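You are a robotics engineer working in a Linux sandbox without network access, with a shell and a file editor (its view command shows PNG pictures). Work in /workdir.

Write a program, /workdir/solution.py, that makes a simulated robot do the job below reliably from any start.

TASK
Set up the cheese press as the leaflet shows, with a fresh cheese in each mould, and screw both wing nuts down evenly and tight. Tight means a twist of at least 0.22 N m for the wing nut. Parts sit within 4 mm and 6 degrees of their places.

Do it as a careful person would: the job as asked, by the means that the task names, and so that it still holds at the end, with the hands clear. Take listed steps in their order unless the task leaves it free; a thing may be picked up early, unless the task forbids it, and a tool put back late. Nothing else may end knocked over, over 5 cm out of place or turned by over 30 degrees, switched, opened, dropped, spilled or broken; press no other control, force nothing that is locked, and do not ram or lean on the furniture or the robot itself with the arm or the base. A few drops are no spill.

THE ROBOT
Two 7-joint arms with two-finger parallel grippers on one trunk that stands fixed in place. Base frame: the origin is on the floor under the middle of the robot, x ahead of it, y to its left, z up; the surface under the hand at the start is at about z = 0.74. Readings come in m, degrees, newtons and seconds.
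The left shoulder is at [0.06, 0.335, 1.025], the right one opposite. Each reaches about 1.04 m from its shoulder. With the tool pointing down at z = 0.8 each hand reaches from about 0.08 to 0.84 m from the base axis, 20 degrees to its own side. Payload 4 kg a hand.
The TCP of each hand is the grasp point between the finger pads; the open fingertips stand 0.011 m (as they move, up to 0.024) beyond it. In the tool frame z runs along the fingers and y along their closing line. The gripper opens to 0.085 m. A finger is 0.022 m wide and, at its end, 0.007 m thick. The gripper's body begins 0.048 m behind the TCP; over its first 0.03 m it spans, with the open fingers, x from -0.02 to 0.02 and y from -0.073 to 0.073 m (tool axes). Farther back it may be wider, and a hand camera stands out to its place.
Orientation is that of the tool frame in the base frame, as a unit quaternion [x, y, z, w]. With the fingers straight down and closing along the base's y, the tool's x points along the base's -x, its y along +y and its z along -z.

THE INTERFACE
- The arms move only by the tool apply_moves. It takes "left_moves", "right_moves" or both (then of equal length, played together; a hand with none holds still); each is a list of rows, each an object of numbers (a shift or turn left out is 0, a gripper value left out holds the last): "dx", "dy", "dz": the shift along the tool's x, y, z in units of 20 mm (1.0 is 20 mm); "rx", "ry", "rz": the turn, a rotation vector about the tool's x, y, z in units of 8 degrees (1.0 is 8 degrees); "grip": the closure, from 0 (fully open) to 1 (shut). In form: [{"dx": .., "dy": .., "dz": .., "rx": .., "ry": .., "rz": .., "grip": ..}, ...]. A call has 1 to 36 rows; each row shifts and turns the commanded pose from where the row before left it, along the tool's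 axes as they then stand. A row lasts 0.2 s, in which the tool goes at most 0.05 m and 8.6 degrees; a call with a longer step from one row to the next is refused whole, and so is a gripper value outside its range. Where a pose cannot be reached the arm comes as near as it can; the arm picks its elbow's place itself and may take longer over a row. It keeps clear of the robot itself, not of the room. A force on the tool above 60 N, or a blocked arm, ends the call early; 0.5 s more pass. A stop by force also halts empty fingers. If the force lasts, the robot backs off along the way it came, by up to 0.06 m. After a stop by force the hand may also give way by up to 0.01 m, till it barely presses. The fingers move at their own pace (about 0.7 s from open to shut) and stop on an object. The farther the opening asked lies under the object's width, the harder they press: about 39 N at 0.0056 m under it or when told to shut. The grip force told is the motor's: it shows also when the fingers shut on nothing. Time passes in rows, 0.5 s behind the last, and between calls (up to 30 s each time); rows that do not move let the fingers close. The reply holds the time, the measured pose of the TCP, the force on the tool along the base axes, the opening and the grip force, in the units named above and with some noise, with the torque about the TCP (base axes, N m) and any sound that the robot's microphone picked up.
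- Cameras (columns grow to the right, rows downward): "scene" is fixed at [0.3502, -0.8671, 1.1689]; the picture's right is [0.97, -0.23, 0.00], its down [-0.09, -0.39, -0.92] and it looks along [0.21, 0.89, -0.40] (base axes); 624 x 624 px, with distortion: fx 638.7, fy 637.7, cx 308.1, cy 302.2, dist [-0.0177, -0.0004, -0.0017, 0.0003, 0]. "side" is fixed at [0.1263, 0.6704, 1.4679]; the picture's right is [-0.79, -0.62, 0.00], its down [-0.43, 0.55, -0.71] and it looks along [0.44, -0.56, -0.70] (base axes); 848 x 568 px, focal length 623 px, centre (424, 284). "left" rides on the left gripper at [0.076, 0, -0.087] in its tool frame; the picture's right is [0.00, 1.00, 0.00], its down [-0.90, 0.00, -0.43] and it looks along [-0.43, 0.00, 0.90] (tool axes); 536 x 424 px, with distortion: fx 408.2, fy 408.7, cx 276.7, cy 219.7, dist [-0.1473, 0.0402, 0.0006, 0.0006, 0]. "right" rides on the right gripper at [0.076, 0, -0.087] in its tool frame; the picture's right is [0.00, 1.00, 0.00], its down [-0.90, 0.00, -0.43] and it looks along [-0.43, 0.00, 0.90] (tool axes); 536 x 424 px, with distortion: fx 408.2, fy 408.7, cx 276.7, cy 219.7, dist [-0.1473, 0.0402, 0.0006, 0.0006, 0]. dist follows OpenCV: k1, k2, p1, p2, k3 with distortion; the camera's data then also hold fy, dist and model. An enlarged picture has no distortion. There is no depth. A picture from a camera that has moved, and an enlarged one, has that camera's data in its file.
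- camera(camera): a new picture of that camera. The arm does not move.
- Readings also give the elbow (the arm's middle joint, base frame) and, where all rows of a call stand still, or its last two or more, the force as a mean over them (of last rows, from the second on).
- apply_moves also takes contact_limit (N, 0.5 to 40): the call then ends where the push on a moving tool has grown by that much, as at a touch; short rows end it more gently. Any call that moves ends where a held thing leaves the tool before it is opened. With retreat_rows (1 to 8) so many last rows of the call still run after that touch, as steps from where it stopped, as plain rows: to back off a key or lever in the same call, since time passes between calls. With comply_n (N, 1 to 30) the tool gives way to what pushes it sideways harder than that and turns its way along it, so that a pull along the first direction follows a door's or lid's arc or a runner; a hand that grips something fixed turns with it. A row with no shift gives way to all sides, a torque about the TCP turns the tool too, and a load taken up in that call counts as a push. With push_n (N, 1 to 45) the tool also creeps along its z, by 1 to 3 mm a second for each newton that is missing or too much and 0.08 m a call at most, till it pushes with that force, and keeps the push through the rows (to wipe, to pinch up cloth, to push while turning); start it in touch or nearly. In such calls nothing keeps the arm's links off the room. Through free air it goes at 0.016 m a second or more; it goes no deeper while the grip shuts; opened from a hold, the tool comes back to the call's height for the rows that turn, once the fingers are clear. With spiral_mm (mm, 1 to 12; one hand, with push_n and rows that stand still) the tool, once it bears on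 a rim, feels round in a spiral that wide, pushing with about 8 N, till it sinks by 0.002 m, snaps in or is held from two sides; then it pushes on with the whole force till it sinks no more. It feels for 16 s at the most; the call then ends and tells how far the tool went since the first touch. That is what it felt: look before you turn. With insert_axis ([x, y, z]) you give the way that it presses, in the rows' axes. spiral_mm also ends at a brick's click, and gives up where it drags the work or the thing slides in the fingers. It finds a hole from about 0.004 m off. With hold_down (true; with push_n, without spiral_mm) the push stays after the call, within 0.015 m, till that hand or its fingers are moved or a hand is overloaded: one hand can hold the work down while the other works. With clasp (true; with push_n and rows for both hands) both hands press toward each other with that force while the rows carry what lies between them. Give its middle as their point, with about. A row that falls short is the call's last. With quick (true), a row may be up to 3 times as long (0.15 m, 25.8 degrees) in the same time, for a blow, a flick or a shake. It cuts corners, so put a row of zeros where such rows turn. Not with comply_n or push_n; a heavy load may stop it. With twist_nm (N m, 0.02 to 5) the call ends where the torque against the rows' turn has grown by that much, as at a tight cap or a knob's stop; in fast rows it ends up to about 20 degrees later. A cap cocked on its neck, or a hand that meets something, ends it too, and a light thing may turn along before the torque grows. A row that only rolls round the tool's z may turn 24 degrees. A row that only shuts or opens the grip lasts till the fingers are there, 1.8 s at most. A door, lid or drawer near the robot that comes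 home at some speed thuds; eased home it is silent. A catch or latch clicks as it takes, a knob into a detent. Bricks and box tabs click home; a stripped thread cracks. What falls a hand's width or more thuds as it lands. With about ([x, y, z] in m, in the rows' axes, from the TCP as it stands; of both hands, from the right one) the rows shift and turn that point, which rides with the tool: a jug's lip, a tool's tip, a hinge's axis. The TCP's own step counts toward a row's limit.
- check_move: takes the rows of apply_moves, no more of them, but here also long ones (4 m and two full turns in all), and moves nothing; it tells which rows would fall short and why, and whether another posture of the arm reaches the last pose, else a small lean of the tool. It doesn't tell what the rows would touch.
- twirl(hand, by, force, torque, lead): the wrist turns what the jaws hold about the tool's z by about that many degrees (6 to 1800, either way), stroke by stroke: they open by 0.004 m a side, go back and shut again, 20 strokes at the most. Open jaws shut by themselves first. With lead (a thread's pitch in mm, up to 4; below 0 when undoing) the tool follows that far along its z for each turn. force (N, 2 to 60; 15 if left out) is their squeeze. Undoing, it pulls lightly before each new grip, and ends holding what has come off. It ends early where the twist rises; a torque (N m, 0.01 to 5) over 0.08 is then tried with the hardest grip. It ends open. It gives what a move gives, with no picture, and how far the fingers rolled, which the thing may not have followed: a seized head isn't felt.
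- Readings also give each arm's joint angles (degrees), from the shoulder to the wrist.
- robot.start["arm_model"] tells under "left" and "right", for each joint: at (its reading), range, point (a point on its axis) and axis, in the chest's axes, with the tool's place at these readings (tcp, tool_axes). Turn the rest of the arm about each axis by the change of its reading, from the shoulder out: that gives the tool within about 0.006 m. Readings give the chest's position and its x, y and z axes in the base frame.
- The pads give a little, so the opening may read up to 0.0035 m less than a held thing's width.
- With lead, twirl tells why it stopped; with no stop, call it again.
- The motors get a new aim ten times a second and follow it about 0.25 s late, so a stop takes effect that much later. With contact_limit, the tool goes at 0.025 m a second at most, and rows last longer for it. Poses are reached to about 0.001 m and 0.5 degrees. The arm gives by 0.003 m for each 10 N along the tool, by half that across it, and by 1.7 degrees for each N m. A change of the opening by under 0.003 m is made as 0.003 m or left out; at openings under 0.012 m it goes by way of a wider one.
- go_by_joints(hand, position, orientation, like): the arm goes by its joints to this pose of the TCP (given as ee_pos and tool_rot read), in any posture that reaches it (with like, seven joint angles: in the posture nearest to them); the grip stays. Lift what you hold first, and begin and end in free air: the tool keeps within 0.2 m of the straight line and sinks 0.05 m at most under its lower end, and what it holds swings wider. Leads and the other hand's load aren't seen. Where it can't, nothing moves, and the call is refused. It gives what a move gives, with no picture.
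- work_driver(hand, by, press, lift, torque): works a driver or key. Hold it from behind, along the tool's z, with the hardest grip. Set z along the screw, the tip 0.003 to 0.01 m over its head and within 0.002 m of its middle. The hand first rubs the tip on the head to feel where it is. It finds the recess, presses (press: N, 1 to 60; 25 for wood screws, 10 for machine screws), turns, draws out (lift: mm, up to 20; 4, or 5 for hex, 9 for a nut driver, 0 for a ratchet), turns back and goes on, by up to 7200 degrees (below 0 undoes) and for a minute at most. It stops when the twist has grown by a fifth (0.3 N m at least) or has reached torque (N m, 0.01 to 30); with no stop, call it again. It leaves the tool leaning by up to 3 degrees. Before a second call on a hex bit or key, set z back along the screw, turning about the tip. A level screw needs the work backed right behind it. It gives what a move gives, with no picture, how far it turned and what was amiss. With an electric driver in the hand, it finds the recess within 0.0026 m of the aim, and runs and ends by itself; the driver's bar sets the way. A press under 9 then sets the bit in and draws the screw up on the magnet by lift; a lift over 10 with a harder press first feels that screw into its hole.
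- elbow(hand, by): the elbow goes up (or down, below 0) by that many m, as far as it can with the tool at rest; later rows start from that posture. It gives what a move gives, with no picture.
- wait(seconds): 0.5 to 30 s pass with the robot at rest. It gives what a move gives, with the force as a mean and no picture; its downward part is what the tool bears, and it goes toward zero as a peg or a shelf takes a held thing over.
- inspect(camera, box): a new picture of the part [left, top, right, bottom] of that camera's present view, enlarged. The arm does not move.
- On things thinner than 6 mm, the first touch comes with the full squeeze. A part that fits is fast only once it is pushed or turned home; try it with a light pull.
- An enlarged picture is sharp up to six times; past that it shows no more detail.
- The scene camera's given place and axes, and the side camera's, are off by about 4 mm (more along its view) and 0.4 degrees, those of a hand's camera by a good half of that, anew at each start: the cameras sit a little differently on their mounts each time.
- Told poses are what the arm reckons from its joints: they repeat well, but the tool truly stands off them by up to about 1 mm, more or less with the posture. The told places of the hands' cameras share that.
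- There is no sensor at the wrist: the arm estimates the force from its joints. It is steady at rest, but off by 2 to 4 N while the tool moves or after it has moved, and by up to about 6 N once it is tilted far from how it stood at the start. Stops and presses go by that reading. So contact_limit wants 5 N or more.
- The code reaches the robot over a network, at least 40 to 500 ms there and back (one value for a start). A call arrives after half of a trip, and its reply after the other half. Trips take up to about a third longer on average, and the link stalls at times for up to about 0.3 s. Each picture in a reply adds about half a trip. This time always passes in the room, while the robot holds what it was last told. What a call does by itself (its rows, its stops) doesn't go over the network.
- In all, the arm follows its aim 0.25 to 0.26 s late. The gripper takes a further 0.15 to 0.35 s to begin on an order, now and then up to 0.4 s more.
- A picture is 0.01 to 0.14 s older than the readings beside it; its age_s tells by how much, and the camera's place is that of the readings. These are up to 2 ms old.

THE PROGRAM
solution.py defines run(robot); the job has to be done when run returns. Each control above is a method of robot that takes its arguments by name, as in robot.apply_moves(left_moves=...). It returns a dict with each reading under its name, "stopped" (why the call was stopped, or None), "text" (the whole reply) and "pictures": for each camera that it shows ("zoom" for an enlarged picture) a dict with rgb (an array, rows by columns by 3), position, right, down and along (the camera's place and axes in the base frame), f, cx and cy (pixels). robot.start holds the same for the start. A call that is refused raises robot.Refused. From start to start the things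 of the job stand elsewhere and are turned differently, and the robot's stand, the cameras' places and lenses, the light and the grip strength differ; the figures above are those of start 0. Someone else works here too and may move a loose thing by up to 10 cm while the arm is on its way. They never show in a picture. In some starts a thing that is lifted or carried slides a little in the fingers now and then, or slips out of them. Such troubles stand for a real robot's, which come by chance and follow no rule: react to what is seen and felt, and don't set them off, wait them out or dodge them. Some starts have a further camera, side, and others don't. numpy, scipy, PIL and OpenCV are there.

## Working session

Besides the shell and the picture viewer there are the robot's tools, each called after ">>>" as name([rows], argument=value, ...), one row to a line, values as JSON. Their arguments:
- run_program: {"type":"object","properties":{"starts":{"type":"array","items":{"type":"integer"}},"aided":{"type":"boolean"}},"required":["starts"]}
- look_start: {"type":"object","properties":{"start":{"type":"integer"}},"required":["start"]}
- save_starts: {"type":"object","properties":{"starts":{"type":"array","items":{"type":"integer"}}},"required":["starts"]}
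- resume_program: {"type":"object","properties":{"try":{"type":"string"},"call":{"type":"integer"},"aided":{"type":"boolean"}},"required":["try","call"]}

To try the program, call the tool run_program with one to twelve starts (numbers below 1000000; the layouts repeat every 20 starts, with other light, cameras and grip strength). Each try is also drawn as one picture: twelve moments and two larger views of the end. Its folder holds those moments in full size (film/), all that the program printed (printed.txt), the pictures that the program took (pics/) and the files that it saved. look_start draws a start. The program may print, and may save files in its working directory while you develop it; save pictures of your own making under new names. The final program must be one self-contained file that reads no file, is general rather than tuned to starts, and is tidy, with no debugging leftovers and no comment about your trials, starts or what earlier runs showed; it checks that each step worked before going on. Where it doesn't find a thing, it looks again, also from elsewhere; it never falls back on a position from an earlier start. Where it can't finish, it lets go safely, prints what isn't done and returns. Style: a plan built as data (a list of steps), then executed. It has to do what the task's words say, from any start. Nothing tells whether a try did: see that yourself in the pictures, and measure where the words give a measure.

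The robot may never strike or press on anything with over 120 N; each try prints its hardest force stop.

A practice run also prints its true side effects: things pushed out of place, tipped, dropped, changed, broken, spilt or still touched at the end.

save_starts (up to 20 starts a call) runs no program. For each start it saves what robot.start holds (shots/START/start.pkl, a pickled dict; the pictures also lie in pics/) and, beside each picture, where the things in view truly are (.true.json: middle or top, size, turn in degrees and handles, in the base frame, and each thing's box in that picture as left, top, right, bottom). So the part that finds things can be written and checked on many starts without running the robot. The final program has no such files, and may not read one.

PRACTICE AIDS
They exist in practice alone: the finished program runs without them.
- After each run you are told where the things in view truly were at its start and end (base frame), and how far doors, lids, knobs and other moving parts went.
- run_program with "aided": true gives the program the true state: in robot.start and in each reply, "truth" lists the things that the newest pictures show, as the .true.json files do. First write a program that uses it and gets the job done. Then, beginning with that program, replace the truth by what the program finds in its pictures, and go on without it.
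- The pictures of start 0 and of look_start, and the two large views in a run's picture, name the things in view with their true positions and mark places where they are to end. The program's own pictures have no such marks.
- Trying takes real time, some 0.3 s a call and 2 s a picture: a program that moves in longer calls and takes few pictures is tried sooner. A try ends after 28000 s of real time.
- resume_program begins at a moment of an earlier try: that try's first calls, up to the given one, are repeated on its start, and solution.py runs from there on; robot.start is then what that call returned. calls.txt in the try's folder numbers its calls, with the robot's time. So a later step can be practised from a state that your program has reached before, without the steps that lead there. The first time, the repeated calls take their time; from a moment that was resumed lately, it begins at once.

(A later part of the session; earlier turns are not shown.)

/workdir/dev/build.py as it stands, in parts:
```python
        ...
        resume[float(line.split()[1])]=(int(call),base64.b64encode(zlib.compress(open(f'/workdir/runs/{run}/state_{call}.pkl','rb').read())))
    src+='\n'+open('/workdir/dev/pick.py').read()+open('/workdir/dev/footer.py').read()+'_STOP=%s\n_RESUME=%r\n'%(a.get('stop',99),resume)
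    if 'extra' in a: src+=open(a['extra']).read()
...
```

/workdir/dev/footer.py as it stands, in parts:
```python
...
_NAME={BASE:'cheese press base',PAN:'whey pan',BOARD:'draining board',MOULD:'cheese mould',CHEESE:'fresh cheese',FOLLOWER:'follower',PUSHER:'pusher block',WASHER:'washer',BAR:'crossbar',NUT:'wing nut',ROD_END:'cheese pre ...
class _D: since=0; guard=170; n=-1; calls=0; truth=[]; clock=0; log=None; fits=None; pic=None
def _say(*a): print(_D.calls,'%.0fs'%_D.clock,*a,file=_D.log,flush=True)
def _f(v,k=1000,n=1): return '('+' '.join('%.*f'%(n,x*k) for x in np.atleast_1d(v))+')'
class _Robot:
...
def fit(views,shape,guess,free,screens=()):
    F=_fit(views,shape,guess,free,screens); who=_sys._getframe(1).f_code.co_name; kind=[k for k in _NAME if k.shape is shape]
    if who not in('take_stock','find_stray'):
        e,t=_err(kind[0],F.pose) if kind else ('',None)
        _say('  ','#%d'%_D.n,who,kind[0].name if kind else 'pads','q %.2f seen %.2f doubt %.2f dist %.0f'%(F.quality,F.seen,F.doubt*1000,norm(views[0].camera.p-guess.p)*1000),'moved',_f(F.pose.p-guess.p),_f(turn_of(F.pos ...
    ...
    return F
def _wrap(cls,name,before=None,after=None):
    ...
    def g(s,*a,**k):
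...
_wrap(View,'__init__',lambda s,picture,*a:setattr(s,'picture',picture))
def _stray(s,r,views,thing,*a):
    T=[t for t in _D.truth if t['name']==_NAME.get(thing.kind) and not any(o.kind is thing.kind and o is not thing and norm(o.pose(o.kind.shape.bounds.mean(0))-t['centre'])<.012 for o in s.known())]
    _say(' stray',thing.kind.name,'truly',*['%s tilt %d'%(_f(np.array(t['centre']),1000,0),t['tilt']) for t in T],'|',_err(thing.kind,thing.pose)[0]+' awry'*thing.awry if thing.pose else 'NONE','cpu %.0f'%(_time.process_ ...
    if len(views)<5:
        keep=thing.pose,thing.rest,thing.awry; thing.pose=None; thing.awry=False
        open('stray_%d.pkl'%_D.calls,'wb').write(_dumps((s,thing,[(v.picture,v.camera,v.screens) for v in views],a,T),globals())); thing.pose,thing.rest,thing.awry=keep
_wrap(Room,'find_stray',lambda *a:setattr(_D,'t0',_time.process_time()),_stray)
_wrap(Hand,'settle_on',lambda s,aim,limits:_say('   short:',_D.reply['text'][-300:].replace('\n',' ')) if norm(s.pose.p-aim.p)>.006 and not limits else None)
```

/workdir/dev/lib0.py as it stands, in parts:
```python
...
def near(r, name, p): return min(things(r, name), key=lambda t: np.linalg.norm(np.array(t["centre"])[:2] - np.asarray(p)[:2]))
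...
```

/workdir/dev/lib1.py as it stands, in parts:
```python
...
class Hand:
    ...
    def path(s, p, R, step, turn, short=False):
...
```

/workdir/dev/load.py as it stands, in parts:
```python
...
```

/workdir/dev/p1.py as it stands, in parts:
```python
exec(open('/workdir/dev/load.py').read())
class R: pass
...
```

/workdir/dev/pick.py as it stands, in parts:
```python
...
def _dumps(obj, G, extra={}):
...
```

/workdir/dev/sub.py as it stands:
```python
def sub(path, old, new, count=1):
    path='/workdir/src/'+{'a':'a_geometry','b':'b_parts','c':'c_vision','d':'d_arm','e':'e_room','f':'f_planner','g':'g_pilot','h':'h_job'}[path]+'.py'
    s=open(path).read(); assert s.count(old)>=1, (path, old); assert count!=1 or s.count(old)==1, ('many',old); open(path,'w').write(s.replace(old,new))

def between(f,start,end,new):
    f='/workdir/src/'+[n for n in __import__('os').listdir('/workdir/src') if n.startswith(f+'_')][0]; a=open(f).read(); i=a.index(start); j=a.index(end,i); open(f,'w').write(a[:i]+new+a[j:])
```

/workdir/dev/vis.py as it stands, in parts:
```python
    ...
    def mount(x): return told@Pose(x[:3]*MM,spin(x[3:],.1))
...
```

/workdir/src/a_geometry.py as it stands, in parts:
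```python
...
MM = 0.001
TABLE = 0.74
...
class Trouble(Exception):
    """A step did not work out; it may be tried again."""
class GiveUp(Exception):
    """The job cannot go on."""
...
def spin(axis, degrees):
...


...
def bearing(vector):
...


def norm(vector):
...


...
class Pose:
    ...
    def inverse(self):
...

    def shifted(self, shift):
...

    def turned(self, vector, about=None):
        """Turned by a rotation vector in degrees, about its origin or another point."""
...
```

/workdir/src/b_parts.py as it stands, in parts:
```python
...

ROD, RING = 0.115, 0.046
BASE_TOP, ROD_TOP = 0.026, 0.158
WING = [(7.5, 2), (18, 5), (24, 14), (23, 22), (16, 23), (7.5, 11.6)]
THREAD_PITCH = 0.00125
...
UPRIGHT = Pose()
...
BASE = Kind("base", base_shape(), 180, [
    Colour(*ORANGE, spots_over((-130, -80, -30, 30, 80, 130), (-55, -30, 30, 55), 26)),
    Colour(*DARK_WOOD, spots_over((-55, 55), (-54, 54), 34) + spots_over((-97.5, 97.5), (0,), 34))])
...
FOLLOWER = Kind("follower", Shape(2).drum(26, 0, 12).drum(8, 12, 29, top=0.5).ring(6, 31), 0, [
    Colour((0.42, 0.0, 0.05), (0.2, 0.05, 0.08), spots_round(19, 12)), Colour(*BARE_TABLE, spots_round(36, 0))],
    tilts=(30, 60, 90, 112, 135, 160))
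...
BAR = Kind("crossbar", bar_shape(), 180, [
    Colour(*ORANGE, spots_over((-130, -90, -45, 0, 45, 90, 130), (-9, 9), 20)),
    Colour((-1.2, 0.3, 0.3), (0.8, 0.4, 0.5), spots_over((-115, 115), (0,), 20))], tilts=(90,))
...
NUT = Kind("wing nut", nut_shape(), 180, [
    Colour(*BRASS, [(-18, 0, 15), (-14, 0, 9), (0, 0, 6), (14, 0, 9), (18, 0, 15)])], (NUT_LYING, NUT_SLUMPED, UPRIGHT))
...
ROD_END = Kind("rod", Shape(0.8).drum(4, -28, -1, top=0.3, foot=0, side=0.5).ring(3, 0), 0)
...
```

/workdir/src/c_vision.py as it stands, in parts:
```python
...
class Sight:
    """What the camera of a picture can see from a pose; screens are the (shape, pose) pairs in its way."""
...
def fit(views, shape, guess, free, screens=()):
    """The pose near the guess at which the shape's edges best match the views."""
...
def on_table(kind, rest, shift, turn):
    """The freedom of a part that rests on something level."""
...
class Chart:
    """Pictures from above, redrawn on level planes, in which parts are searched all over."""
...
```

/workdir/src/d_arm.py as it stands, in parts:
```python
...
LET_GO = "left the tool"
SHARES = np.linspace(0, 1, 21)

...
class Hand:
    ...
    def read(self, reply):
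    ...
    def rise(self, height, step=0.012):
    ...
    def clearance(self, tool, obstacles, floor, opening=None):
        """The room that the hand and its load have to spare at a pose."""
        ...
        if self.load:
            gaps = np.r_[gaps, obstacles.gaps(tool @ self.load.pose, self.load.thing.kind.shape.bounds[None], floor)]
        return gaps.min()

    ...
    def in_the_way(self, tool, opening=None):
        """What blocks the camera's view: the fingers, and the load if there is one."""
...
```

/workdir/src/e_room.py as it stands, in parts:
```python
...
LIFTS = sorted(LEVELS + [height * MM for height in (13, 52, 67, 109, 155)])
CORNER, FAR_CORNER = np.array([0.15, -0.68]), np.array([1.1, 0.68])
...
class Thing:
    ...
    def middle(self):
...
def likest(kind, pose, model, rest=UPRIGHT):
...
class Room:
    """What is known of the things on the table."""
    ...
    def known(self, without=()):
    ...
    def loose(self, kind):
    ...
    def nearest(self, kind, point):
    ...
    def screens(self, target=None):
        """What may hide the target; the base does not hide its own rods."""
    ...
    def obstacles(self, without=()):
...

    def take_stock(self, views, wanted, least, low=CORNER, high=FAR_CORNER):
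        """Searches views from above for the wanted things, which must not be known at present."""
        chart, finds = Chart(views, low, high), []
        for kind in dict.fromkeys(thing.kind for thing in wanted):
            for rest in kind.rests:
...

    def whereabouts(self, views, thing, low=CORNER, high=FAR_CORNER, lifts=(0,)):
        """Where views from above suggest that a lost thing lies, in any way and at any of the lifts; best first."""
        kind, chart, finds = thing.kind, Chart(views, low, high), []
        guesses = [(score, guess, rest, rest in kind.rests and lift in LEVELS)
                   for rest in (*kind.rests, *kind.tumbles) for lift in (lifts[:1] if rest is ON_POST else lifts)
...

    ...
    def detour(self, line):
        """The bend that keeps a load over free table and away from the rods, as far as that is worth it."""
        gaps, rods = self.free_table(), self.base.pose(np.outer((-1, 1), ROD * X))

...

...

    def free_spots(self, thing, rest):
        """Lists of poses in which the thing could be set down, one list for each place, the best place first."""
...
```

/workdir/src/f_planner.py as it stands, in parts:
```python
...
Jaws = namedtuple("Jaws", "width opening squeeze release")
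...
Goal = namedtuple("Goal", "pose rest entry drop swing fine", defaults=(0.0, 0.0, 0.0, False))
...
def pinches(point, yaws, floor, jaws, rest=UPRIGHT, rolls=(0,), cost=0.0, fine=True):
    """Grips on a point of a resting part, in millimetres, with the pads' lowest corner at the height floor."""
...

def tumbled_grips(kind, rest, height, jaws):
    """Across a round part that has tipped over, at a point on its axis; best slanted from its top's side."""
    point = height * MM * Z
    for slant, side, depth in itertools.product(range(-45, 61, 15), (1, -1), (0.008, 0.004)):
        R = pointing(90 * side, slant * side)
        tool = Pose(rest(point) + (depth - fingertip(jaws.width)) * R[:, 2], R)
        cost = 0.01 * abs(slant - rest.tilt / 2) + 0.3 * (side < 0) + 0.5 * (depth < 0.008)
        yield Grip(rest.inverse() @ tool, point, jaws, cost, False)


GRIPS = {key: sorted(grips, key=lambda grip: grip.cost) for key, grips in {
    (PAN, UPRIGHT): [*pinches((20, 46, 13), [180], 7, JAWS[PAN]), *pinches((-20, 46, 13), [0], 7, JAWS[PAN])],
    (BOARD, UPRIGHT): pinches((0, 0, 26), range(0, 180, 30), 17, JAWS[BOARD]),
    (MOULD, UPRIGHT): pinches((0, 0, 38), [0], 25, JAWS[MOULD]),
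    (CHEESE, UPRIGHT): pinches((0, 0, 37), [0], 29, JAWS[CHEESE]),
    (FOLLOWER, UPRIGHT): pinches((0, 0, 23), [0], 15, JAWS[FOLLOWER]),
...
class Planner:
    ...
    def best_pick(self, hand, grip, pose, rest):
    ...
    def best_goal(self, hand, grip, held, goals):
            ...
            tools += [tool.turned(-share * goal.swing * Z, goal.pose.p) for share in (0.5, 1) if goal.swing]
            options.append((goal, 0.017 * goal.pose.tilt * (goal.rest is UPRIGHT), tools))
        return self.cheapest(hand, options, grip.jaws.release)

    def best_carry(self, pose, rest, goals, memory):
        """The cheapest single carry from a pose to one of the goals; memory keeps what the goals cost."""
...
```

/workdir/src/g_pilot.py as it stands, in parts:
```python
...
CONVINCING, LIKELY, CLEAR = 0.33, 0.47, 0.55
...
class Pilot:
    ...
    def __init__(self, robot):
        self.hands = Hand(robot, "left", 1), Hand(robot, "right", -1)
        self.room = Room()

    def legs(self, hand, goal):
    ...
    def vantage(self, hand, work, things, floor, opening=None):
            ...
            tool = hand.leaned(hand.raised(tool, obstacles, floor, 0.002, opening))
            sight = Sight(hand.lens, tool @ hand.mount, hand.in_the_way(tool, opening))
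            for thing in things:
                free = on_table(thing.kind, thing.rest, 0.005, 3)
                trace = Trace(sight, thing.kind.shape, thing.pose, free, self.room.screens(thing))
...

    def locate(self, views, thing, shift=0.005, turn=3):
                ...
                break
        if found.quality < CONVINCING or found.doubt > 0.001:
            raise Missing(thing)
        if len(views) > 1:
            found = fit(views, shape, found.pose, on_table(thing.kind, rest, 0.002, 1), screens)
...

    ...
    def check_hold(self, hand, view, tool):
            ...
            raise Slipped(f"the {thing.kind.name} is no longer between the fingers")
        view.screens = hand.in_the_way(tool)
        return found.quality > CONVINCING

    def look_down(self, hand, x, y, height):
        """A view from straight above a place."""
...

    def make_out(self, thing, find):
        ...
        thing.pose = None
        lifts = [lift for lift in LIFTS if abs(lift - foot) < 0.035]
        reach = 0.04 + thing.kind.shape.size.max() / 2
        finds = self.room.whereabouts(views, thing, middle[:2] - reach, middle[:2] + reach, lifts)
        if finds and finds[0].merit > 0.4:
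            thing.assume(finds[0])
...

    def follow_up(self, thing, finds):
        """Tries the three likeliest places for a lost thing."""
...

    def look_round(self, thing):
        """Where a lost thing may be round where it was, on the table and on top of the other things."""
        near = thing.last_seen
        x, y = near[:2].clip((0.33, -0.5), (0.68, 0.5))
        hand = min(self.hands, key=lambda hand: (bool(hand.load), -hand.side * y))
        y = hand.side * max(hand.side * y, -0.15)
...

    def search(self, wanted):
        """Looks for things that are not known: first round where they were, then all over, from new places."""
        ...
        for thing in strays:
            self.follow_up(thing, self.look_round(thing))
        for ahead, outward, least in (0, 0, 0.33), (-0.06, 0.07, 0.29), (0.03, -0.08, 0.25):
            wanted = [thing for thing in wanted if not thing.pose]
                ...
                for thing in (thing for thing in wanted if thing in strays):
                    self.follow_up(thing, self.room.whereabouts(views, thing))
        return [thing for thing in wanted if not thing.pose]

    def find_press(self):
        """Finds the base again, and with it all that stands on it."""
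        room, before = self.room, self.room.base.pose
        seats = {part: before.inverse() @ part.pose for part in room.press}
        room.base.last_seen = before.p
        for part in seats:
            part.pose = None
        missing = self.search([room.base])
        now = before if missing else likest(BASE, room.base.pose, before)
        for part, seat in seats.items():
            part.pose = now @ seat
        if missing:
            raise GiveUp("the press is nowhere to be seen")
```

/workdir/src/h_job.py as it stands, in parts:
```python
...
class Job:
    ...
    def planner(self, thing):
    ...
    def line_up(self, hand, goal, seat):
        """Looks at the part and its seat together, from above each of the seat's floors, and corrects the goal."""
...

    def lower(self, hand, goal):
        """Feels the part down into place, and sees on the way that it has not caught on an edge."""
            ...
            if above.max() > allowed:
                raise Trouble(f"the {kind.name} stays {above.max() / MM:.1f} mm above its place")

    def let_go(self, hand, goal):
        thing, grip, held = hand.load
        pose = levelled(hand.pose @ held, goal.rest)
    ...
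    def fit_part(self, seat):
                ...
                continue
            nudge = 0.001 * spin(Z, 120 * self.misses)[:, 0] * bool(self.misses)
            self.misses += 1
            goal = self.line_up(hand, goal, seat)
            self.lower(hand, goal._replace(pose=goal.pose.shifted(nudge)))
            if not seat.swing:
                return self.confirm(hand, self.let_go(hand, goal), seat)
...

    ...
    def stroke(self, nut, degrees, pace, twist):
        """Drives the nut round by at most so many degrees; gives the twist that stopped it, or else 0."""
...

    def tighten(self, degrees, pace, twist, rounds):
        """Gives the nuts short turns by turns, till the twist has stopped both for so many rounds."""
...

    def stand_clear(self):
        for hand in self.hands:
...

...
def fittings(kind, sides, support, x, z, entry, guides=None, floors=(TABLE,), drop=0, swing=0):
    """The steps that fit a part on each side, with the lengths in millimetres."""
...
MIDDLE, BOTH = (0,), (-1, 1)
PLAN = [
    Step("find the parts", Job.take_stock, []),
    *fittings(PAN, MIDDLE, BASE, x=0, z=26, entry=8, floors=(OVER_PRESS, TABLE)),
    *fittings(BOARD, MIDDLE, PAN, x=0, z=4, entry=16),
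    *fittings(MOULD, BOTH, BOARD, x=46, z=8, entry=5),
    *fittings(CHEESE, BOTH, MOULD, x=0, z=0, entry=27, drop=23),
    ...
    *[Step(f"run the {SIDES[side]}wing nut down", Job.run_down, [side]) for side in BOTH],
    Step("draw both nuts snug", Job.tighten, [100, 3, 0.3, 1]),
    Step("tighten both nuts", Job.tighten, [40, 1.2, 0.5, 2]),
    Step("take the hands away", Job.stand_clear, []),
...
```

```bash
cd /workdir; cat > /tmp/e.py <<'E'
import sys; sys.path.insert(0,'/workdir/dev')
from sub import sub, between
between('g','    def look_round(','    def search(','''    def look_round(self, near):
        """Views from above of all round a point."""
        x, y = near[:2].clip((0.33, -0.5), (0.68, 0.5))
        hand = min(self.hands, key=lambda hand: (bool(hand.load), -hand.side * y))
        y = hand.side * max(hand.side * y, -0.15)
        return [self.look_down(hand, x + dx, y + dy, 1.17) for dx, dy in ((-0.05, 0.05), (-0.05, -0.05), (0.03, 0))]

''')
sub('g','''            self.follow_up(thing, self.look_round(thing))
''','''            near = thing.last_seen
            self.follow_up(thing, self.room.whereabouts(self.look_round(near), thing, near, 0.15, (0, near[2] - TABLE)))
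''')
sub('g','''        lifts = [lift for lift in LIFTS if abs(lift - foot) < 0.035]
        reach = 0.04 + thing.kind.shape.size.max() / 2
        finds = self.room.whereabouts(views, thing, middle[:2] - reach, middle[:2] + reach, lifts)
''','''        finds = self.room.whereabouts(views, thing, middle, 0.04, (foot - 0.03, foot))
''')
sub('g','self.room.whereabouts(views, thing))','self.room.whereabouts(views, thing, thing.last_seen, 1.0))')
sub('e','''    def whereabouts(self, views, thing, low=CORNER, high=FAR_CORNER, lifts=(0,)):
        """Where views from above suggest that a lost thing lies, in any way and at any of the lifts; best first."""
        kind, chart, finds = thing.kind, Chart(views, low, high), []
''','''    def whereabouts(self, views, thing, near, reach, heights=(0, 0)):
        """Where views suggest that a lost thing lies, in any way and about so high over the table; best first."""
        kind, reach, finds = thing.kind, reach + thing.kind.shape.size.max() / 2, []
        chart = Chart(views, np.maximum(near[:2] - reach, CORNER), np.minimum(near[:2] + reach, FAR_CORNER))
        lifts = [lift for lift in LIFTS if heights[0] - 0.005 < lift < 1.3 * heights[1] + 0.005]
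''')
sub('e','1.3 * heights[1] + 0.005','heights[1] + 0.005')
sub('g','(0, near[2] - TABLE)','(0, near[2] - TABLE + 0.025)')
sub('g','(foot - 0.03, foot)','(foot - 0.03, foot + 0.03)')
sub('g','''            near = thing.last_seen
            self.follow_up(thing, self.room.whereabouts(self.look_round(near), thing, near, 0.15, (0, near[2] - TABLE + 0.025)))
''','''            near, heights = thing.last_seen, (0, thing.last_seen[2] - TABLE + 0.025)
            self.follow_up(thing, self.room.whereabouts(self.look_round(near), thing, near, 0.15, heights))
''')
sub('e','def take_stock(self, views, wanted, least, low=CORNER, high=FAR_CORNER):','def take_stock(self, views, wanted, least):')
sub('e','chart, finds = Chart(views, low, high), []','chart, finds = Chart(views, CORNER, FAR_CORNER), []')
s=open('/workdir/src/g_pilot.py').read(); s=s[:s.index('    def find_press(')]+'''    def find_press(self):
        """Finds the base again, and with it all that stands on it."""
        room, before = self.room, self.room.base.pose
        for hand in self.hands:
            hand.rise(max(0, 1.03 - hand.aim.p[2]))
        views = self.look_round(before.p)
        seats = {part: before.inverse() @ part.pose for part in room.press}
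        for part in seats:
            part.pose = None
        finds = [find for find in room.whereabouts(views, room.base, before.p, 0.15) if find.merit > 0.3 and not find.awry]
        for part, seat in seats.items():
            part.pose = (likest(BASE, finds[0].pose, before) if finds else before) @ seat
        if not finds:
            raise Trouble("the press is not made out")
'''
open('/workdir/src/g_pilot.py','w').write(s)
# look again from elsewhere
sub('g','''        self.room = Room()
''','''        self.room, self.poor_views = Room(), []
''')
sub('g','''            sight = Sight(hand.lens, tool @ hand.mount, hand.in_the_way(tool, opening))
''','''            sight = Sight(hand.lens, tool @ hand.mount, hand.in_the_way(tool, opening))
            cost += 0.002 * sum(norm(sight.camera.p - place) < 0.018 for place in self.poor_views)
''')
sub('g','''        if found.quality < CONVINCING or found.doubt > 0.001:
''','''        if found.quality < CONVINCING or found.doubt > 0.001:
            self.poor_views.append(views[-1].camera.p)
''')
sub('g','''        view.screens = hand.in_the_way(tool)
''','''        else:
            self.poor_views.append(view.camera.p)
        view.screens = hand.in_the_way(tool)
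''')
# sag margin
sub('d','''            gaps = np.r_[gaps, obstacles.gaps(tool @ self.load.pose, self.load.thing.kind.shape.bounds[None], floor)]
''','''            shape = self.load.thing.kind.shape
            sagging = shape.bounds - np.outer((1, 0), SAG * shape.size[0] * Z)
            gaps = np.r_[gaps, obstacles.gaps(tool @ self.load.pose, sagging[None], floor)]
''')
sub('d','''SHARES = ''','''SAG = 0.035
SHARES = ''')
# endwise grips
sub('f','''def tumbled_grips(kind, rest, height, jaws):
    """Across a round part that has tipped over, at a point on its axis; best slanted from its top's side."""
    point = height * MM * Z
''','''def tumbled_grips(kind, rest, height, jaws):
    """Across a round part that has tipped over, best slanted from its top's side; or endwise, to move it."""
    point, (width, _, length) = height * MM * Z, kind.shape.size
    if round(rest.tilt) == 90 and kind is not FOLLOWER:
        endwise = Jaws(length, length + 0.018, (length - 0.0008) * bool(jaws.squeeze), length + 0.012)
        top = width / MM
        yield from pinches((0, 0, top - 10), (0, 180), max(top / 2 - 8, top - 24), endwise, rest, cost=1.0, fine=False)
''')
sub('f','''            options.append((goal, 0.017 * goal.pose.tilt * (goal.rest is UPRIGHT), tools))
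''','''            if abs(tool.R[2, 1]) < 0.75:
                options.append((goal, 0.017 * goal.pose.tilt * (goal.rest is UPRIGHT), tools))
''')
# bar on both rods
sub('h','''                raise Trouble(f"the {kind.name} stays {above.max() / MM:.1f} mm above its place")
''','''                raise Trouble(f"the {kind.name} stays {above.max() / MM:.1f} mm above its place")
            if kind is BAR and goal.fine and self.pilot.off_the_rods(view, tool @ hand.load.pose):
                raise Trouble("the crossbar is not on both rods")
''')
sub('g','''    def look_down(''','''    def off_the_rods(self, view, bar):
        """Whether a view shows the base swung out from under the crossbar, which is held at this pose."""
        base = self.room.base
        found = fit([view], BASE.shape, base.pose, on_table(BASE, UPRIGHT, 0.014, 8), self.room.screens(base))
        rods = likest(BASE, found.pose, bar)(RODS)
        return found.quality > CONVINCING and norm((rods - bar(RODS))[:, :2]).max() > 0.012

    def look_down(''')
sub('b','''BASE_TOP, ROD_TOP = 0.026, 0.158
''','''RODS = np.outer((-1, 1), ROD * X)
ROD_TOP = 0.158
''')
sub('b','ROD, RING = 0.115, 0.046','ROD = 0.115')
sub('e','self.base.pose(np.outer((-1, 1), ROD * X))','self.base.pose(RODS)')
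sub('h','''            nudge = 0.001 * spin(Z, 120 * self.misses)[:, 0] * bool(self.misses)
            self.misses += 1
            goal = self.line_up(hand, goal, seat)
            self.lower(hand, goal._replace(pose=goal.pose.shifted(nudge)))
''','''            self.misses += 1
            goal = self.line_up(hand, goal, seat)
            self.lower(hand, goal._replace(pose=self.nudged(goal.pose, hand)))
''')
sub('h','''    def lower(self''','''    def nudged(self, pose, hand):
        """After a miss, the aim is varied a little; the crossbar's about the rod that the camera sees."""
        if self.misses == 1:
            return pose
        if hand.load.thing.kind is BAR and self.misses < 4:
            rod = self.room.nearest(ROD_END, hand.pose(hand.mount.p))
            return pose.turned(0.45 * (-1) ** self.misses * Z, rod.pose.p)
        return pose.shifted(0.001 * spin(Z, 120 * self.misses)[:, 0])

    def lower(self''')
between('h','    def tighten(','    def stand_clear','''    def tighten(self, degrees, pace, twist, times):
        """Gives the nuts short turns by turns, till each has so many times stood firm against most of the twist."""
        borne = {side: [] for side in BOTH}
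        for _ in range(16):
            for side, twists in borne.items():
                twists.append(self.stroke(self.room.part(NUT, side), degrees, pace, twist))
            if all(sum(np.array(twists) > 0.6 * twist) >= times for twists in borne.values()):
                return print("twist at the nuts: " + ", ".join(f"{max(twists):.2f} N m" for twists in borne.values()))
        raise GiveUp("the wing nuts do not get tight")

''')
sub('h','[100, 3, 0.3, 1]','[100, 3, 0.35, 1]')
sub('h','[40, 1.2, 0.5, 2]','[40, 1.2, 0.62, 2]')
E
python /tmp/e.py; grep -n "RING\|BASE_TOP" src/*.py; cat dev/p1.py; cat dev/x3.py
```

```text
exec(open('/workdir/dev/load.py').read())
class R: pass
PATHS=[]
for s in map(int,sys.argv[1:]):
    robot=R(); robot.start=pickle.load(open(f'/workdir/shots/{s}/start.pkl','rb'))
    T={}
    for f in glob.glob(f'/workdir/shots/{s}/pics/*.true.json'):
        for t in json.load(open(f))['things']: T[t['name'],tuple(t['centre'])]=t
    job=Job(robot); room=job.room
    for t in T.values():
        if t['name'] not in KIND: continue
        th=[x for x in room.things if x.kind is KIND[t['name']] and not x.pose][0]; th.pose=truepose(t); th.rest=th.kind.rests[0]
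    miss=[t.kind.name for t in room.things if not t.pose and t.kind is not LEAFLET]
    if miss: print(s,'missing',miss); continue
    posts=[t.pose.p for t in room.loose(WASHER)]; room.washer_rest.pose=Pose.flat(*np.mean(posts,0)[:2],TABLE,bearing(posts[0]-posts[1]))
    room.note_table(); room.add_rods(); out=[]; t0=time.time()
    try:
      for step in PLAN:
        if step.action is not Job.fit_part: continue
        seat=step.details[0]
        for n in range(6):
            t1=time.time(); c=job.choose(seat); dt=time.time()-t1; tool=c.pick@c.grip.tool
            lean=np.degrees(np.arccos(-tool.R[2,2]))
            out.append('%s%s%s:%.1f%s%s'%(c.thing.kind.name[:3] if c.thing.kind not in(PAN,NUT,BOARD) else {PAN:'pan',NUT:'nut',BOARD:'boa'}[c.thing.kind],c.hand.name[0].upper(),'' if c.goal.fine else '~',c.cost%10,'/%d'%round(lean) if lean>1 else '','[%.0fs]'%dt if dt>3 else ''))
            h=c.hand; h.aim=tool.shifted(APPROACH*Z); h.wrist_roll=h.heading(h.aim); h.opening=c.grip.jaws.width; h.load=Load(c.thing,c.grip,c.grip.tool.inverse()); c.thing.pose=None
            g=resting_pose(c.goal,h.load.pose).shifted(((c.goal.entry+HOVER) if c.goal.fine else .058)*Z); t2=time.time(); P=[h.aim]+sum(job.pilot.legs(h,g),[])
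            assert max(norm(b.p-a.p) for a,b in zip(P,P[1:]))<.0495 and max(norm(turn_of(a.R.T@b.R)) for a,b in zip(P,P[1:]))<8.5
            out[-1]+='^%d(%d)'%(1000*(max(p.p[2] for p in P)-g.p[2]),len(P))+('[%.0fs]'%(time.time()-t2) if time.time()-t2>1.5 else ''); h.load=None; PATHS.append((s,np.array([p.p for p in P])))
            c.thing.pose,c.thing.rest=levelled(c.goal.pose,c.goal.rest),c.goal.rest
            if c.goal.fine: c.thing.pose=likest(c.thing.kind,c.thing.pose,room.base.pose); room.add_to_press(c.thing); break
        else: out.append('LOOP')
    except GiveUp as e: out.append('GIVEUP '+str(e))
    print(s,'%.0fs'%(time.time()-t0),*out,flush=True)

PLAN[1:]=fittings(NUT, BOTH, ROD_END, x=0, z=-3.4, entry=4, swing=120, guides=[ROD_END])
def _pull(hand,tag):
    up=-np.array(hand.downward)*.04; out=[]; hand.send([{}]*3); z0=hand.pose.p[2]; out.append('%.1f'%hand.force[2])
    for k in range(5):
        hand.send([dict(dx=up[0],dy=up[1],dz=up[2]),{},{},{}]); out.append('%.1f:%.1f'%((hand.pose.p[2]-z0)*1000,hand.force[2]))
    hand.send([dict(dx=-2*up[0],dy=-2*up[1],dz=-2*up[2])]*2+[{}]*2); out.append('back %.1f:%.1f'%((hand.pose.p[2]-z0)*1000,hand.force[2])); hand.resync()
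    _say('PULL',tag,*out,[t['foot_top_z'][0] for t in _D.truth if t['name']=='wing nut'])
def _wr(s): _pull(s,'air'); s._z=s.pose.p
_wrap(Hand,'wriggle',_wr,lambda s,r:_say('WRIGGLE',_f(s.pose.p-s._z),'nut z %.1f'%((s.pose@s.load.pose).p[2]*1000),s.force,[l for l in _D.reply['text'].split('\n') if 'spiral' in l or 'touch' in l or 'felt' in l][:2]))
_wrap(Hand,'screw_on',None,lambda s,r,d:(_say('SCREW',_f(s.pose.p-s._z),'nut z %.1f'%((s.pose@s.load.pose).p[2]*1000),s.force),_pull(s,'on')))
_wrap(Hand,'grasp',None,lambda s,r,j:_say('   grasp',r,s.opening,s.force,[(t['tilt'],t['foot_top_z']) for t in _D.truth if t['name']=='wing nut' and norm(t['centre']-s.pose.p)<.04]))
```

```bash
cd /workdir; cat > /tmp/e.py <<'E'
import sys; sys.path.insert(0,'/workdir/dev')
from sub import sub, between
sub('f','''    point, (width, _, length) = height * MM * Z, kind.shape.size
''','''    point, top, length = height * MM * Z, kind.shape.size[0] / MM, kind.shape.bounds[1, 2]
''')
sub('f','''        top = width / MM
''','')
s=open('/workdir/dev/footer.py').read(); i=s.index('def _stray('); j=s.index("_wrap(Hand,'settle_on'")
s=s[:i]+'''def _stray(s,r,views,thing,*a):
    T=[t for t in _D.truth if t['name']==_NAME.get(thing.kind) and not any(o.kind is thing.kind and o is not thing and norm(o.middle-t['centre'])<.012 for o in s.known())]; out=[]
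    for f in r:
        c=f.pose(thing.kind.shape.middle)
        if len(out)<3 and all(norm(c-o[0])>.01 or abs(f.pose.tilt-o[1].pose.tilt)>20 for o in out): out.append((c,f))
    _say(' stray',len(views),thing.kind.name,'truly',*['%s tilt %d'%(_f(np.array(t['centre']),1000,0),t['tilt']) for t in T],*['| %.2f e%.0f t%d%s'%(f.merit,1000*min([norm(c-t['centre']) for t in T],default=-.001),f.pose.tilt,'a'*f.awry) for c,f in out],'cpu %.0f'%(_time.process_time()-_D.t0))
    if len(views)<5: open('stray_%d.pkl'%_D.calls,'wb').write(_dumps((s,thing,[(v.picture,v.camera,v.screens) for v in views],a,T),globals()))
_wrap(Room,'whereabouts',lambda *a:setattr(_D,'t0',_time.process_time()),_stray)
_wrap(Job,'choose',lambda s,seat:any(t.awry or t.last_seen is not None and t.rest.tilt for t in s.room.loose(seat.kind)) and open('choose_%d.pkl'%_D.calls,'wb').write(_dumps((s,seat),globals(),{'robot':s.hands[0].robot})))
'''+s[j:]
s=s.replace("'find_stray'","'whereabouts'"); open('/workdir/dev/footer.py','w').write(s)
E
python /tmp/e.py; (python dev/p1.py 0 1 2 3 4 5 6 7 8 9 > /tmp/a.txt 2>&1 & python dev/p1.py 10 11 12 13 14 15 16 17 18 19 > /tmp/b.txt 2>&1; wait); cat /tmp/a.txt /tmp/b.txt | sed -E 's/\^[0-9]+\([0-9]+\)//g' | sed -E 's/ (pan|boa|mou|che|fol|pus|was)[LR]:[0-2]\.[0-9](\/[0-9]+)?//g'
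```

```text
0 5s croR:2.7/20 nutR~:1.4/50 nutR:0.1 nutR~:1.8 nutL:0.1
1 4s croR:1.1 nutR~:2.1 nutR:0.2 nutR~:2.8 nutL:0.1
2 5s mouL~:2.2/30 croR:0.7 nutR~:1.5/40 nutR:0.1 nutR~:2.4 nutL:0.1
3 5s croR:1.6/20 nutR~:0.9/50 nutR:0.1 nutR~:0.9/50 nutL:0.3
4 10s croR:1.5 nutR~:1.8/20[3s] nutR:0.2 nutR~:1.3/10 nutL~:1.9 nutL:0.1
5 7s croR:0.7 nutR~:1.8/30 nutR:0.1 nutR~:1.4/20 nutL~:1.9 nutL:0.1
6 6s croR:1.2 nutR~:1.7/30 nutR:0.1 nutR~:1.7/30 nutL:0.1
7 5s croR~:1.3/7 croL:1.2 nutR~:1.2/50 nutR:1.2/20 nutR~:2.3 nutL:0.1
8 8s croR:0.7 nutR~:1.4/40 nutR:0.1 nutR~:1.9 nutL~:2.1 nutL:0.1
9 5s croR:0.7 nutR~:1.4/40 nutR:0.1 nutR~:2.0/50 nutL:0.2
10 6s croR:0.8 nutR~:1.4/40 nutR:0.1 nutR~:3.2 nutL:0.1
11 9s croR:1.6/20 nutR~:2.2 nutR:0.1 nutR~:1.3 nutL~:2.2 nutL:0.2
12 5s croR~:1.7/10 croL:1.0 nutR~:1.0/50 nutR:0.1 nutR~:1.7/20 nutL:0.2
13 5s croR:2.5/10 nutR~:1.4/30 nutR:0.1 nutR~:1.8/20 nutL:0.2
14 7s croR:1.3 nutR~:1.6/20 nutR:0.1 nutR~:1.7/20 nutR~:1.8 nutL:0.1
15 5s croR:1.1 nutR~:1.0/50 nutR:0.1 nutR~:1.4/40 nutL:0.2
16 8s croR:0.8 nutR~:1.0/50 nutR:0.1 nutR~:1.5 nutL~:2.0 nutL:0.2
17 7s croR:0.7 nutR~:1.5/40 nutR:0.1 nutR~:1.5/40 nutL:0.1
18 6s croR~:0.8/7 croL:1.5 nutR~:0.9/50 nutR:1.6/20 nutR~:1.8 nutL:0.1
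19 4s croR:0.9 nutR~:2.6 nutR:0.2 nutR~:2.8 nutL:0.1
```

```bash
cd /workdir; cat > /tmp/p2.py <<'E'
src=open('/workdir/dev/p1.py').read().replace("            lean=np","""            if c.goal.rest.tilt:
                pl=job.planner(c.thing); sp=room.free_spots(c.thing,UPRIGHT); res=[]
                for poses in sp[::2]:
                    cc=pl.best_carry(c.thing.pose,c.thing.rest,[Goal(p,UPRIGHT) for p in poses],{})
                    if cc.cost<9: res.append((round(cc.cost,1),cc.hand.name[0],tuple(np.round(poses[0].p[:2],2).tolist())))
                h=job.hands[1]; print(s,'nut at',c.thing.pose.p,'axis',round(bearing(c.thing.pose.R[:,2])),len(sp),[(float(a),b,c_) for a,b,c_ in sorted(res)[:6]], 'grips',[(round(np.degrees(np.arccos(-(c.thing.pose@g.tool).R[2,2]))*np.sign(-(c.thing.pose@g.tool).R[:,2]@c.thing.pose.R[:,2])),round(float(pl.best_pick(h,g,c.thing.pose,c.thing.rest)[0]),1)) for g in GRIPS[NUT,c.thing.rest] if pl.best_pick(h,g,c.thing.pose,c.thing.rest)[0]<9])
            lean=np""").replace("print(s,'%.0fs'","(s,'%.0fs'").replace(",*out,flush=True)",")")
exec(src)
E
(python /tmp/p2.py 4 5 8 > /tmp/a.txt 2>&1 & python /tmp/p2.py 11 14 16 > /tmp/b.txt 2>&1; wait); cat /tmp/a.txt /tmp/b.txt
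```

```text
4 nut at [ 0.38 -0.29  0.75] axis 180 126 [] grips [(0, 0.9), (-10, 0.3), (-20, 0.3), (-30, 0.4), (0, 1.1), (0, 1.0), (10, 1.0), (10, 1.0), (10, 1.0), (10, 0.8), (20, 0.9), (30, 0.9), (20, 0.6), (-30, 0.4)]
5 nut at [ 0.33 -0.29  0.75] axis -167 161 [] grips [(-10, 0.8), (-20, 0.3), (-30, 0.4), (30, 1.4), (30, 1.3), (30, 0.8), (-30, 1.0)]
8 nut at [ 0.37 -0.44  0.75] axis -76 132 [] grips [(0, 1.0), (-10, 1.1), (-10, 0.8), (0, 0.7), (0, 1.6), (10, 0.4), (20, 0.4), (30, 0.4)]
11 nut at [ 0.54 -0.31  0.75] axis -101 144 [] grips [(0, 0.4), (-10, 0.4), (-20, 0.4), (-30, 0.4), (-10, 0.6), (0, 0.4), (-20, 0.7), (-30, 0.8), (10, 0.4), (10, 0.4), (20, 0.4), (20, 0.4), (30, 0.8)]
14 nut at [ 0.81 -0.19  0.75] axis 13 108 [] grips [(-20, 0.3), (-30, 0.4)]
16 nut at [ 0.39 -0.46  0.75] axis 145 141 [] grips [(0, 0.5), (0, 0.8), (0, 0.6), (10, 0.7), (10, 0.5), (20, 0.8), (30, 0.9), (-20, 0.4), (-30, 0.4)]
```

```bash
cd /workdir; cat > dev/x4.py <<'E'

PLAN[1:]=fittings(NUT, BOTH, ROD_END, x=0, z=-3.4, entry=4, swing=120, guides=[ROD_END])
_wrap(Hand,'grasp',None,lambda s,r,j:_say('   grasp',r,s.opening,s.force,[(t['tilt'],t['foot_top_z']) for t in _D.truth if t['name']=='wing nut' and norm(t['centre']-s.pose.p)<.04]))
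E
python dev/build.py extra=dev/x4.py
```

```text
(no output)
```

>>> run_program(starts=[4,5,8,11,14,16], aided=true)

```text
start 4: the program ran to its end; ended at 449 s after 168 calls; force stops 0; side effects: none; picture: runs/033_start4/film.png
truly, at the start (base frame, m): cheese press base middle [0.554, 0.148, 0.819], turned -91.0 degrees; whey pan middle [0.368, 0.219, 0.75], turned -94.0 degrees; draining board middle [0.353, 0.02, 0.758], turned -92.0 degrees; cheese mould middle [0.339, 0.42, 0.765], turned 32.0 degrees; fresh cheese middle [0.646, 0.488, 0.762], turned 122.0 degrees; follower middle [0.648, 0.385, 0.755], turned 67.0 degrees; pusher block middle [0.344, -0.165, 0.755], turned -163.0 degrees; washer middle [0.505, -0.076, 0.759], turned -75.0 degrees; cheese mould middle [0.47, 0.489, 0.765], turned 74.0 degrees; fresh cheese middle [0.557, 0.524, 0.762], turned 154.0 degrees; follower middle [0.456, 0.376, 0.755], turned -20.0 degrees; pusher block middle [0.509, -0.233, 0.755], turned -22.0 degrees; washer middle [0.518, -0.125, 0.759], turned -75.0 degrees; crossbar middle [0.625, -0.226, 0.75], turned -104.0 degrees; wing nut middle [0.42, -0.13, 0.749], turned -26.0 degrees; wing nut middle [0.364, -0.288, 0.749], turned -90.0 degrees
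truly, at the end (base frame, m): cheese press base middle [0.554, 0.148, 0.819], turned -91.0 degrees; whey pan middle [0.368, 0.219, 0.75], turned -94.0 degrees; draining board middle [0.353, 0.02, 0.758], turned -92.0 degrees; cheese mould middle [0.339, 0.42, 0.765], turned 32.0 degrees; fresh cheese middle [0.646, 0.488, 0.762], turned 122.0 degrees; follower middle [0.648, 0.385, 0.755], turned 67.0 degrees; pusher block middle [0.344, -0.165, 0.755], turned -163.0 degrees; washer middle [0.505, -0.076, 0.759], turned -75.0 degrees; cheese mould middle [0.47, 0.489, 0.765], turned 74.0 degrees; fresh cheese middle [0.557, 0.524, 0.762], turned 154.0 degrees; follower middle [0.456, 0.376, 0.755], turned -20.0 degrees; pusher block middle [0.509, -0.233, 0.755], turned -22.0 degrees; washer middle [0.518, -0.125, 0.759], turned -75.0 degrees; crossbar middle [0.625, -0.226, 0.75], turned -104.0 degrees; wing nut middle [0.553, 0.033, 0.906], turned -120.0 degrees; wing nut middle [0.483, -0.178, 0.751], turned -2.0 degrees
fit the left wing nut: the wing nut is not where it was
Giving up: a wing nut is nowhere to be seen. Not done: fit the left wing nut

start 5: the program ran to its end; ended at 301 s after 122 calls; force stops 0; side effects: none; picture: runs/033_start5/film.png
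truly, at the start (base frame, m): cheese press base middle [0.558, -0.029, 0.819], turned -92.0 degrees; whey pan middle [0.388, 0.141, 0.75], turned -89.0 degrees; draining board middle [0.383, -0.117, 0.758], turned -75.0 degrees; cheese mould middle [0.548, 0.17, 0.765], turned 96.0 degrees; fresh cheese middle [0.64, 0.201, 0.762], turned 85.0 degrees; follower middle [0.433, 0.381, 0.755], turned -46.0 degrees; pusher block middle [0.398, -0.399, 0.755], turned -44.0 degrees; washer middle [0.409, -0.257, 0.759], turned -105.0 degrees; cheese mould middle [0.348, 0.289, 0.765], turned -84.0 degrees; fresh cheese middle [0.506, 0.279, 0.762], turned 66.0 degrees; follower middle [0.594, 0.352, 0.755], turned 125.0 degrees; pusher block middle [0.513, -0.327, 0.755], turned 165.0 degrees; washer middle [0.396, -0.305, 0.759], turned -105.0 degrees; crossbar middle [0.653, -0.361, 0.75], turned 56.0 degrees; wing nut middle [0.316, -0.293, 0.749], turned -77.0 degrees; wing nut middle [0.359, -0.489, 0.749], turned 79.0 degrees
truly, at the end (base frame, m): cheese press base middle [0.559, -0.029, 0.819], turned -91.0 degrees; whey pan middle [0.388, 0.141, 0.75], turned -89.0 degrees; draining board middle [0.383, -0.117, 0.758], turned -75.0 degrees; cheese mould middle [0.548, 0.17, 0.765], turned 96.0 degrees; fresh cheese middle [0.64, 0.201, 0.762], turned 85.0 degrees; follower middle [0.433, 0.381, 0.755], turned -46.0 degrees; pusher block middle [0.398, -0.399, 0.755], turned -44.0 degrees; washer middle [0.409, -0.257, 0.759], turned -105.0 degrees; cheese mould middle [0.348, 0.289, 0.765], turned -84.0 degrees; fresh cheese middle [0.506, 0.279, 0.762], turned 66.0 degrees; follower middle [0.594, 0.352, 0.755], turned 125.0 degrees; pusher block middle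 [0.513, -0.327, 0.755], turned 165.0 degrees; washer middle [0.396, -0.305, 0.759], turned -105.0 degrees; crossbar middle [0.653, -0.361, 0.75], turned 56.0 degrees; wing nut middle [0.562, 0.086, 0.906], turned -107.0 degrees; wing nut middle [0.556, -0.144, 0.906], turned 59.0 degrees
fit the left wing nut: the wing nut stays 42.9 mm above its place
The press is set up and both wing nuts are tight.

start 8: the program ran to its end; ended at 235 s after 100 calls; force stops 0; side effects: none; picture: runs/033_start8/film.png
truly, at the start (base frame, m): cheese press base middle [0.566, -0.047, 0.819], turned -91.0 degrees; whey pan middle [0.389, 0.075, 0.75], turned -88.0 degrees; draining board middle [0.417, -0.142, 0.758], turned -97.0 degrees; cheese mould middle [0.471, 0.374, 0.765], turned 168.0 degrees; fresh cheese middle [0.571, 0.375, 0.762], turned 151.0 degrees; follower middle [0.699, 0.075, 0.755], turned -3.0 degrees; pusher block middle [0.463, -0.321, 0.755], turned 146.0 degrees; washer middle [0.581, -0.259, 0.759], turned -103.0 degrees; cheese mould middle [0.376, 0.347, 0.765], turned -1.0 degrees; fresh cheese middle [0.471, 0.273, 0.762], turned -169.0 degrees; follower middle [0.59, 0.227, 0.755], turned 84.0 degrees; pusher block middle [0.745, -0.363, 0.755], turned -29.0 degrees; washer middle [0.57, -0.307, 0.759], turned -103.0 degrees; crossbar middle [0.695, -0.139, 0.75], turned 81.0 degrees; wing nut middle [0.373, -0.282, 0.749], turned 42.0 degrees; wing nut middle [0.376, -0.446, 0.749], turned 14.0 degrees
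truly, at the end (base frame, m): cheese press base middle [0.566, -0.047, 0.819], turned -90.0 degrees; whey pan middle [0.389, 0.075, 0.75], turned -88.0 degrees; draining board middle [0.417, -0.142, 0.758], turned -97.0 degrees; cheese mould middle [0.471, 0.374, 0.765], turned 168.0 degrees; fresh cheese middle [0.571, 0.375, 0.762], turned 151.0 degrees; follower middle [0.699, 0.075, 0.755], turned -3.0 degrees; pusher block middle [0.463, -0.321, 0.755], turned 146.0 degrees; washer middle [0.581, -0.259, 0.759], turned -103.0 degrees; cheese mould middle [0.376, 0.347, 0.765], turned -1.0 degrees; fresh cheese middle [0.471, 0.273, 0.762], turned -169.0 degrees; follower middle [0.59, 0.227, 0.755], turned 84.0 degrees; pusher block middle [0.745, -0.363, 0.755], turned -29.0 degrees; washer middle [0.57, -0.307, 0.759], turned -103.0 degrees; crossbar middle [0.695, -0.139, 0.75], turned 81.0 degrees; wing nut middle [0.565, -0.162, 0.906], turned -135.0 degrees; wing nut middle [0.566, 0.068, 0.906], turned 75.0 degrees
The press is set up and both wing nuts are tight.

start 11: the program ran to its end; ended at 409 s after 141 calls; force stops 0; side effects: none; picture: runs/033_start11/film.png
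truly, at the start (base frame, m): cheese press base middle [0.505, 0.063, 0.819], turned -89.0 degrees; whey pan middle [0.365, 0.159, 0.75], turned -90.0 degrees; draining board middle [0.37, -0.04, 0.758], turned -90.0 degrees; cheese mould middle [0.38, 0.329, 0.765], turned 79.0 degrees; fresh cheese middle [0.464, 0.28, 0.762], turned -160.0 degrees; follower middle [0.617, 0.263, 0.755], turned -171.0 degrees; pusher block middle [0.291, -0.075, 0.755], turned 1.0 degrees; washer middle [0.491, -0.185, 0.759], turned -99.0 degrees; cheese mould middle [0.375, 0.463, 0.765], turned 19.0 degrees; fresh cheese middle [0.497, 0.361, 0.762], turned 101.0 degrees; follower middle [0.594, 0.428, 0.755], turned -6.0 degrees; pusher block middle [0.336, -0.187, 0.755], turned 100.0 degrees; washer middle [0.483, -0.235, 0.759], turned -99.0 degrees; crossbar middle [0.762, -0.141, 0.75], turned 2.0 degrees; wing nut middle [0.537, -0.317, 0.749], turned -11.0 degrees; wing nut middle [0.416, -0.3, 0.749], turned 1.0 degrees
truly, at the end (base frame, m): cheese press base middle [0.506, 0.063, 0.819], turned -89.0 degrees; whey pan middle [0.365, 0.159, 0.75], turned -90.0 degrees; draining board middle [0.37, -0.04, 0.758], turned -90.0 degrees; cheese mould middle [0.38, 0.329, 0.765], turned 79.0 degrees; fresh cheese middle [0.464, 0.28, 0.762], turned -160.0 degrees; follower middle [0.617, 0.263, 0.755], turned -171.0 degrees; pusher block middle [0.291, -0.075, 0.755], turned 1.0 degrees; washer middle [0.491, -0.185, 0.759], turned -99.0 degrees; cheese mould middle [0.375, 0.463, 0.765], turned 19.0 degrees; fresh cheese middle [0.497, 0.361, 0.762], turned 101.0 degrees; follower middle [0.594, 0.428, 0.755], turned -6.0 degrees; pusher block middle [0.336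, -0.187, 0.755], turned 100.0 degrees; washer middle [0.483, -0.235, 0.759], turned -99.0 degrees; crossbar middle [0.762, -0.141, 0.75], turned 2.0 degrees; wing nut middle [0.539, -0.306, 0.751], turned -9.0 degrees; wing nut middle [0.507, -0.052, 0.906], turned 61.0 degrees
fit the left wing nut: the wing nut slipped out of the fingers
Giving up: a wing nut is nowhere to be seen. Not done: fit the left wing nut

start 14: the program ran to its end; ended at 377 s after 143 calls; force stops 0; side effects: none; picture: runs/033_start14/film.png
truly, at the start (base frame, m): cheese press base middle [0.611, -0.036, 0.819], turned -88.0 degrees; whey pan middle [0.45, 0.108, 0.75], turned -100.0 degrees; draining board middle [0.457, -0.122, 0.758], turned -86.0 degrees; cheese mould middle [0.569, 0.187, 0.765], turned 65.0 degrees; fresh cheese middle [0.57, 0.403, 0.762], turned -108.0 degrees; follower middle [0.689, 0.203, 0.755], turned 2.0 degrees; pusher block middle [0.746, -0.349, 0.755], turned -58.0 degrees; washer middle [0.57, -0.241, 0.759], turned -105.0 degrees; cheese mould middle [0.441, 0.347, 0.765], turned -56.0 degrees; fresh cheese middle [0.536, 0.285, 0.762], turned 173.0 degrees; follower middle [0.704, 0.346, 0.755], turned 151.0 degrees; pusher block middle [0.648, -0.397, 0.755], turned 52.0 degrees; washer middle [0.557, -0.29, 0.759], turned -105.0 degrees; crossbar middle [0.743, -0.144, 0.75], turned 96.0 degrees; wing nut middle [0.455, -0.298, 0.749], turned -19.0 degrees; wing nut middle [0.821, -0.189, 0.749], turned 103.0 degrees
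truly, at the end (base frame, m): cheese press base middle [0.611, -0.036, 0.819], turned -88.0 degrees; whey pan middle [0.45, 0.108, 0.75], turned -100.0 degrees; draining board middle [0.457, -0.122, 0.758], turned -86.0 degrees; cheese mould middle [0.569, 0.187, 0.765], turned 65.0 degrees; fresh cheese middle [0.57, 0.403, 0.762], turned -108.0 degrees; follower middle [0.689, 0.203, 0.755], turned 2.0 degrees; pusher block middle [0.746, -0.349, 0.755], turned -58.0 degrees; washer middle [0.57, -0.241, 0.759], turned -105.0 degrees; cheese mould middle [0.441, 0.347, 0.765], turned -56.0 degrees; fresh cheese middle [0.536, 0.285, 0.762], turned 173.0 degrees; follower middle [0.704, 0.346, 0.755], turned 151.0 degrees; pusher block middle [0.648, -0.397, 0.755], turned 52.0 degrees; washer middle [0.557, -0.29, 0.759], turned -105.0 degrees; crossbar middle [0.743, -0.144, 0.75], turned 96.0 degrees; wing nut middle [0.472, -0.307, 0.751], turned 154.0 degrees; wing nut middle [0.821, -0.189, 0.749], turned 103.0 degrees
fit the right wing nut: the wing nut is not where it was
fit the right wing nut: the wing nut is not where it was
Giving up: a wing nut is nowhere to be seen. Not done: fit the right wing nut; fit the left wing nut

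start 16: the program ran to its end; ended at 143 s after 57 calls; force stops 0; side effects: none; picture: runs/033_start16/film.png
truly, at the start (base frame, m): cheese press base middle [0.519, 0.002, 0.819], turned -95.0 degrees; whey pan middle [0.359, 0.103, 0.75], turned -89.0 degrees; draining board middle [0.37, -0.09, 0.758], turned -90.0 degrees; cheese mould middle [0.318, 0.291, 0.765], turned -81.0 degrees; fresh cheese middle [0.47, 0.414, 0.762], turned -119.0 degrees; follower middle [0.614, 0.239, 0.755], turned -121.0 degrees; pusher block middle [0.447, -0.229, 0.755], turned -144.0 degrees; washer middle [0.547, -0.22, 0.759], turned -67.0 degrees; cheese mould middle [0.366, 0.379, 0.765], turned 105.0 degrees; fresh cheese middle [0.41, 0.269, 0.762], turned -101.0 degrees; follower middle [0.589, 0.354, 0.755], turned -21.0 degrees; pusher block middle [0.459, -0.386, 0.755], turned -151.0 degrees; washer middle [0.566, -0.266, 0.759], turned -67.0 degrees; crossbar middle [0.658, -0.305, 0.75], turned 88.0 degrees; wing nut middle [0.379, -0.456, 0.749], turned -125.0 degrees; wing nut middle [0.682, -0.125, 0.749], turned -51.0 degrees
truly, at the end (base frame, m): cheese press base middle [0.518, 0.002, 0.819], turned -95.0 degrees; whey pan middle [0.359, 0.103, 0.75], turned -89.0 degrees; draining board middle [0.37, -0.09, 0.758], turned -90.0 degrees; cheese mould middle [0.318, 0.291, 0.765], turned -81.0 degrees; fresh cheese middle [0.47, 0.414, 0.762], turned -119.0 degrees; follower middle [0.614, 0.239, 0.755], turned -121.0 degrees; pusher block middle [0.447, -0.229, 0.755], turned -144.0 degrees; washer middle [0.547, -0.22, 0.759], turned -67.0 degrees; cheese mould middle [0.366, 0.379, 0.765], turned 105.0 degrees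; fresh cheese middle [0.41, 0.269, 0.762], turned -101.0 degrees; follower middle [0.589, 0.354, 0.755], turned -21.0 degrees; pusher block middle [0.459, -0.386, 0.755], turned -151.0 degrees; washer middle [0.566, -0.266, 0.759], turned -67.0 degrees; crossbar middle [0.658, -0.305, 0.75], turned 88.0 degrees; wing nut middle [0.379, -0.456, 0.749], turned -125.0 degrees; wing nut middle [0.509, -0.112, 0.906], turned -125.0 degrees
Giving up: no hand can get at the wing nut. Not done: fit the left wing nut
```

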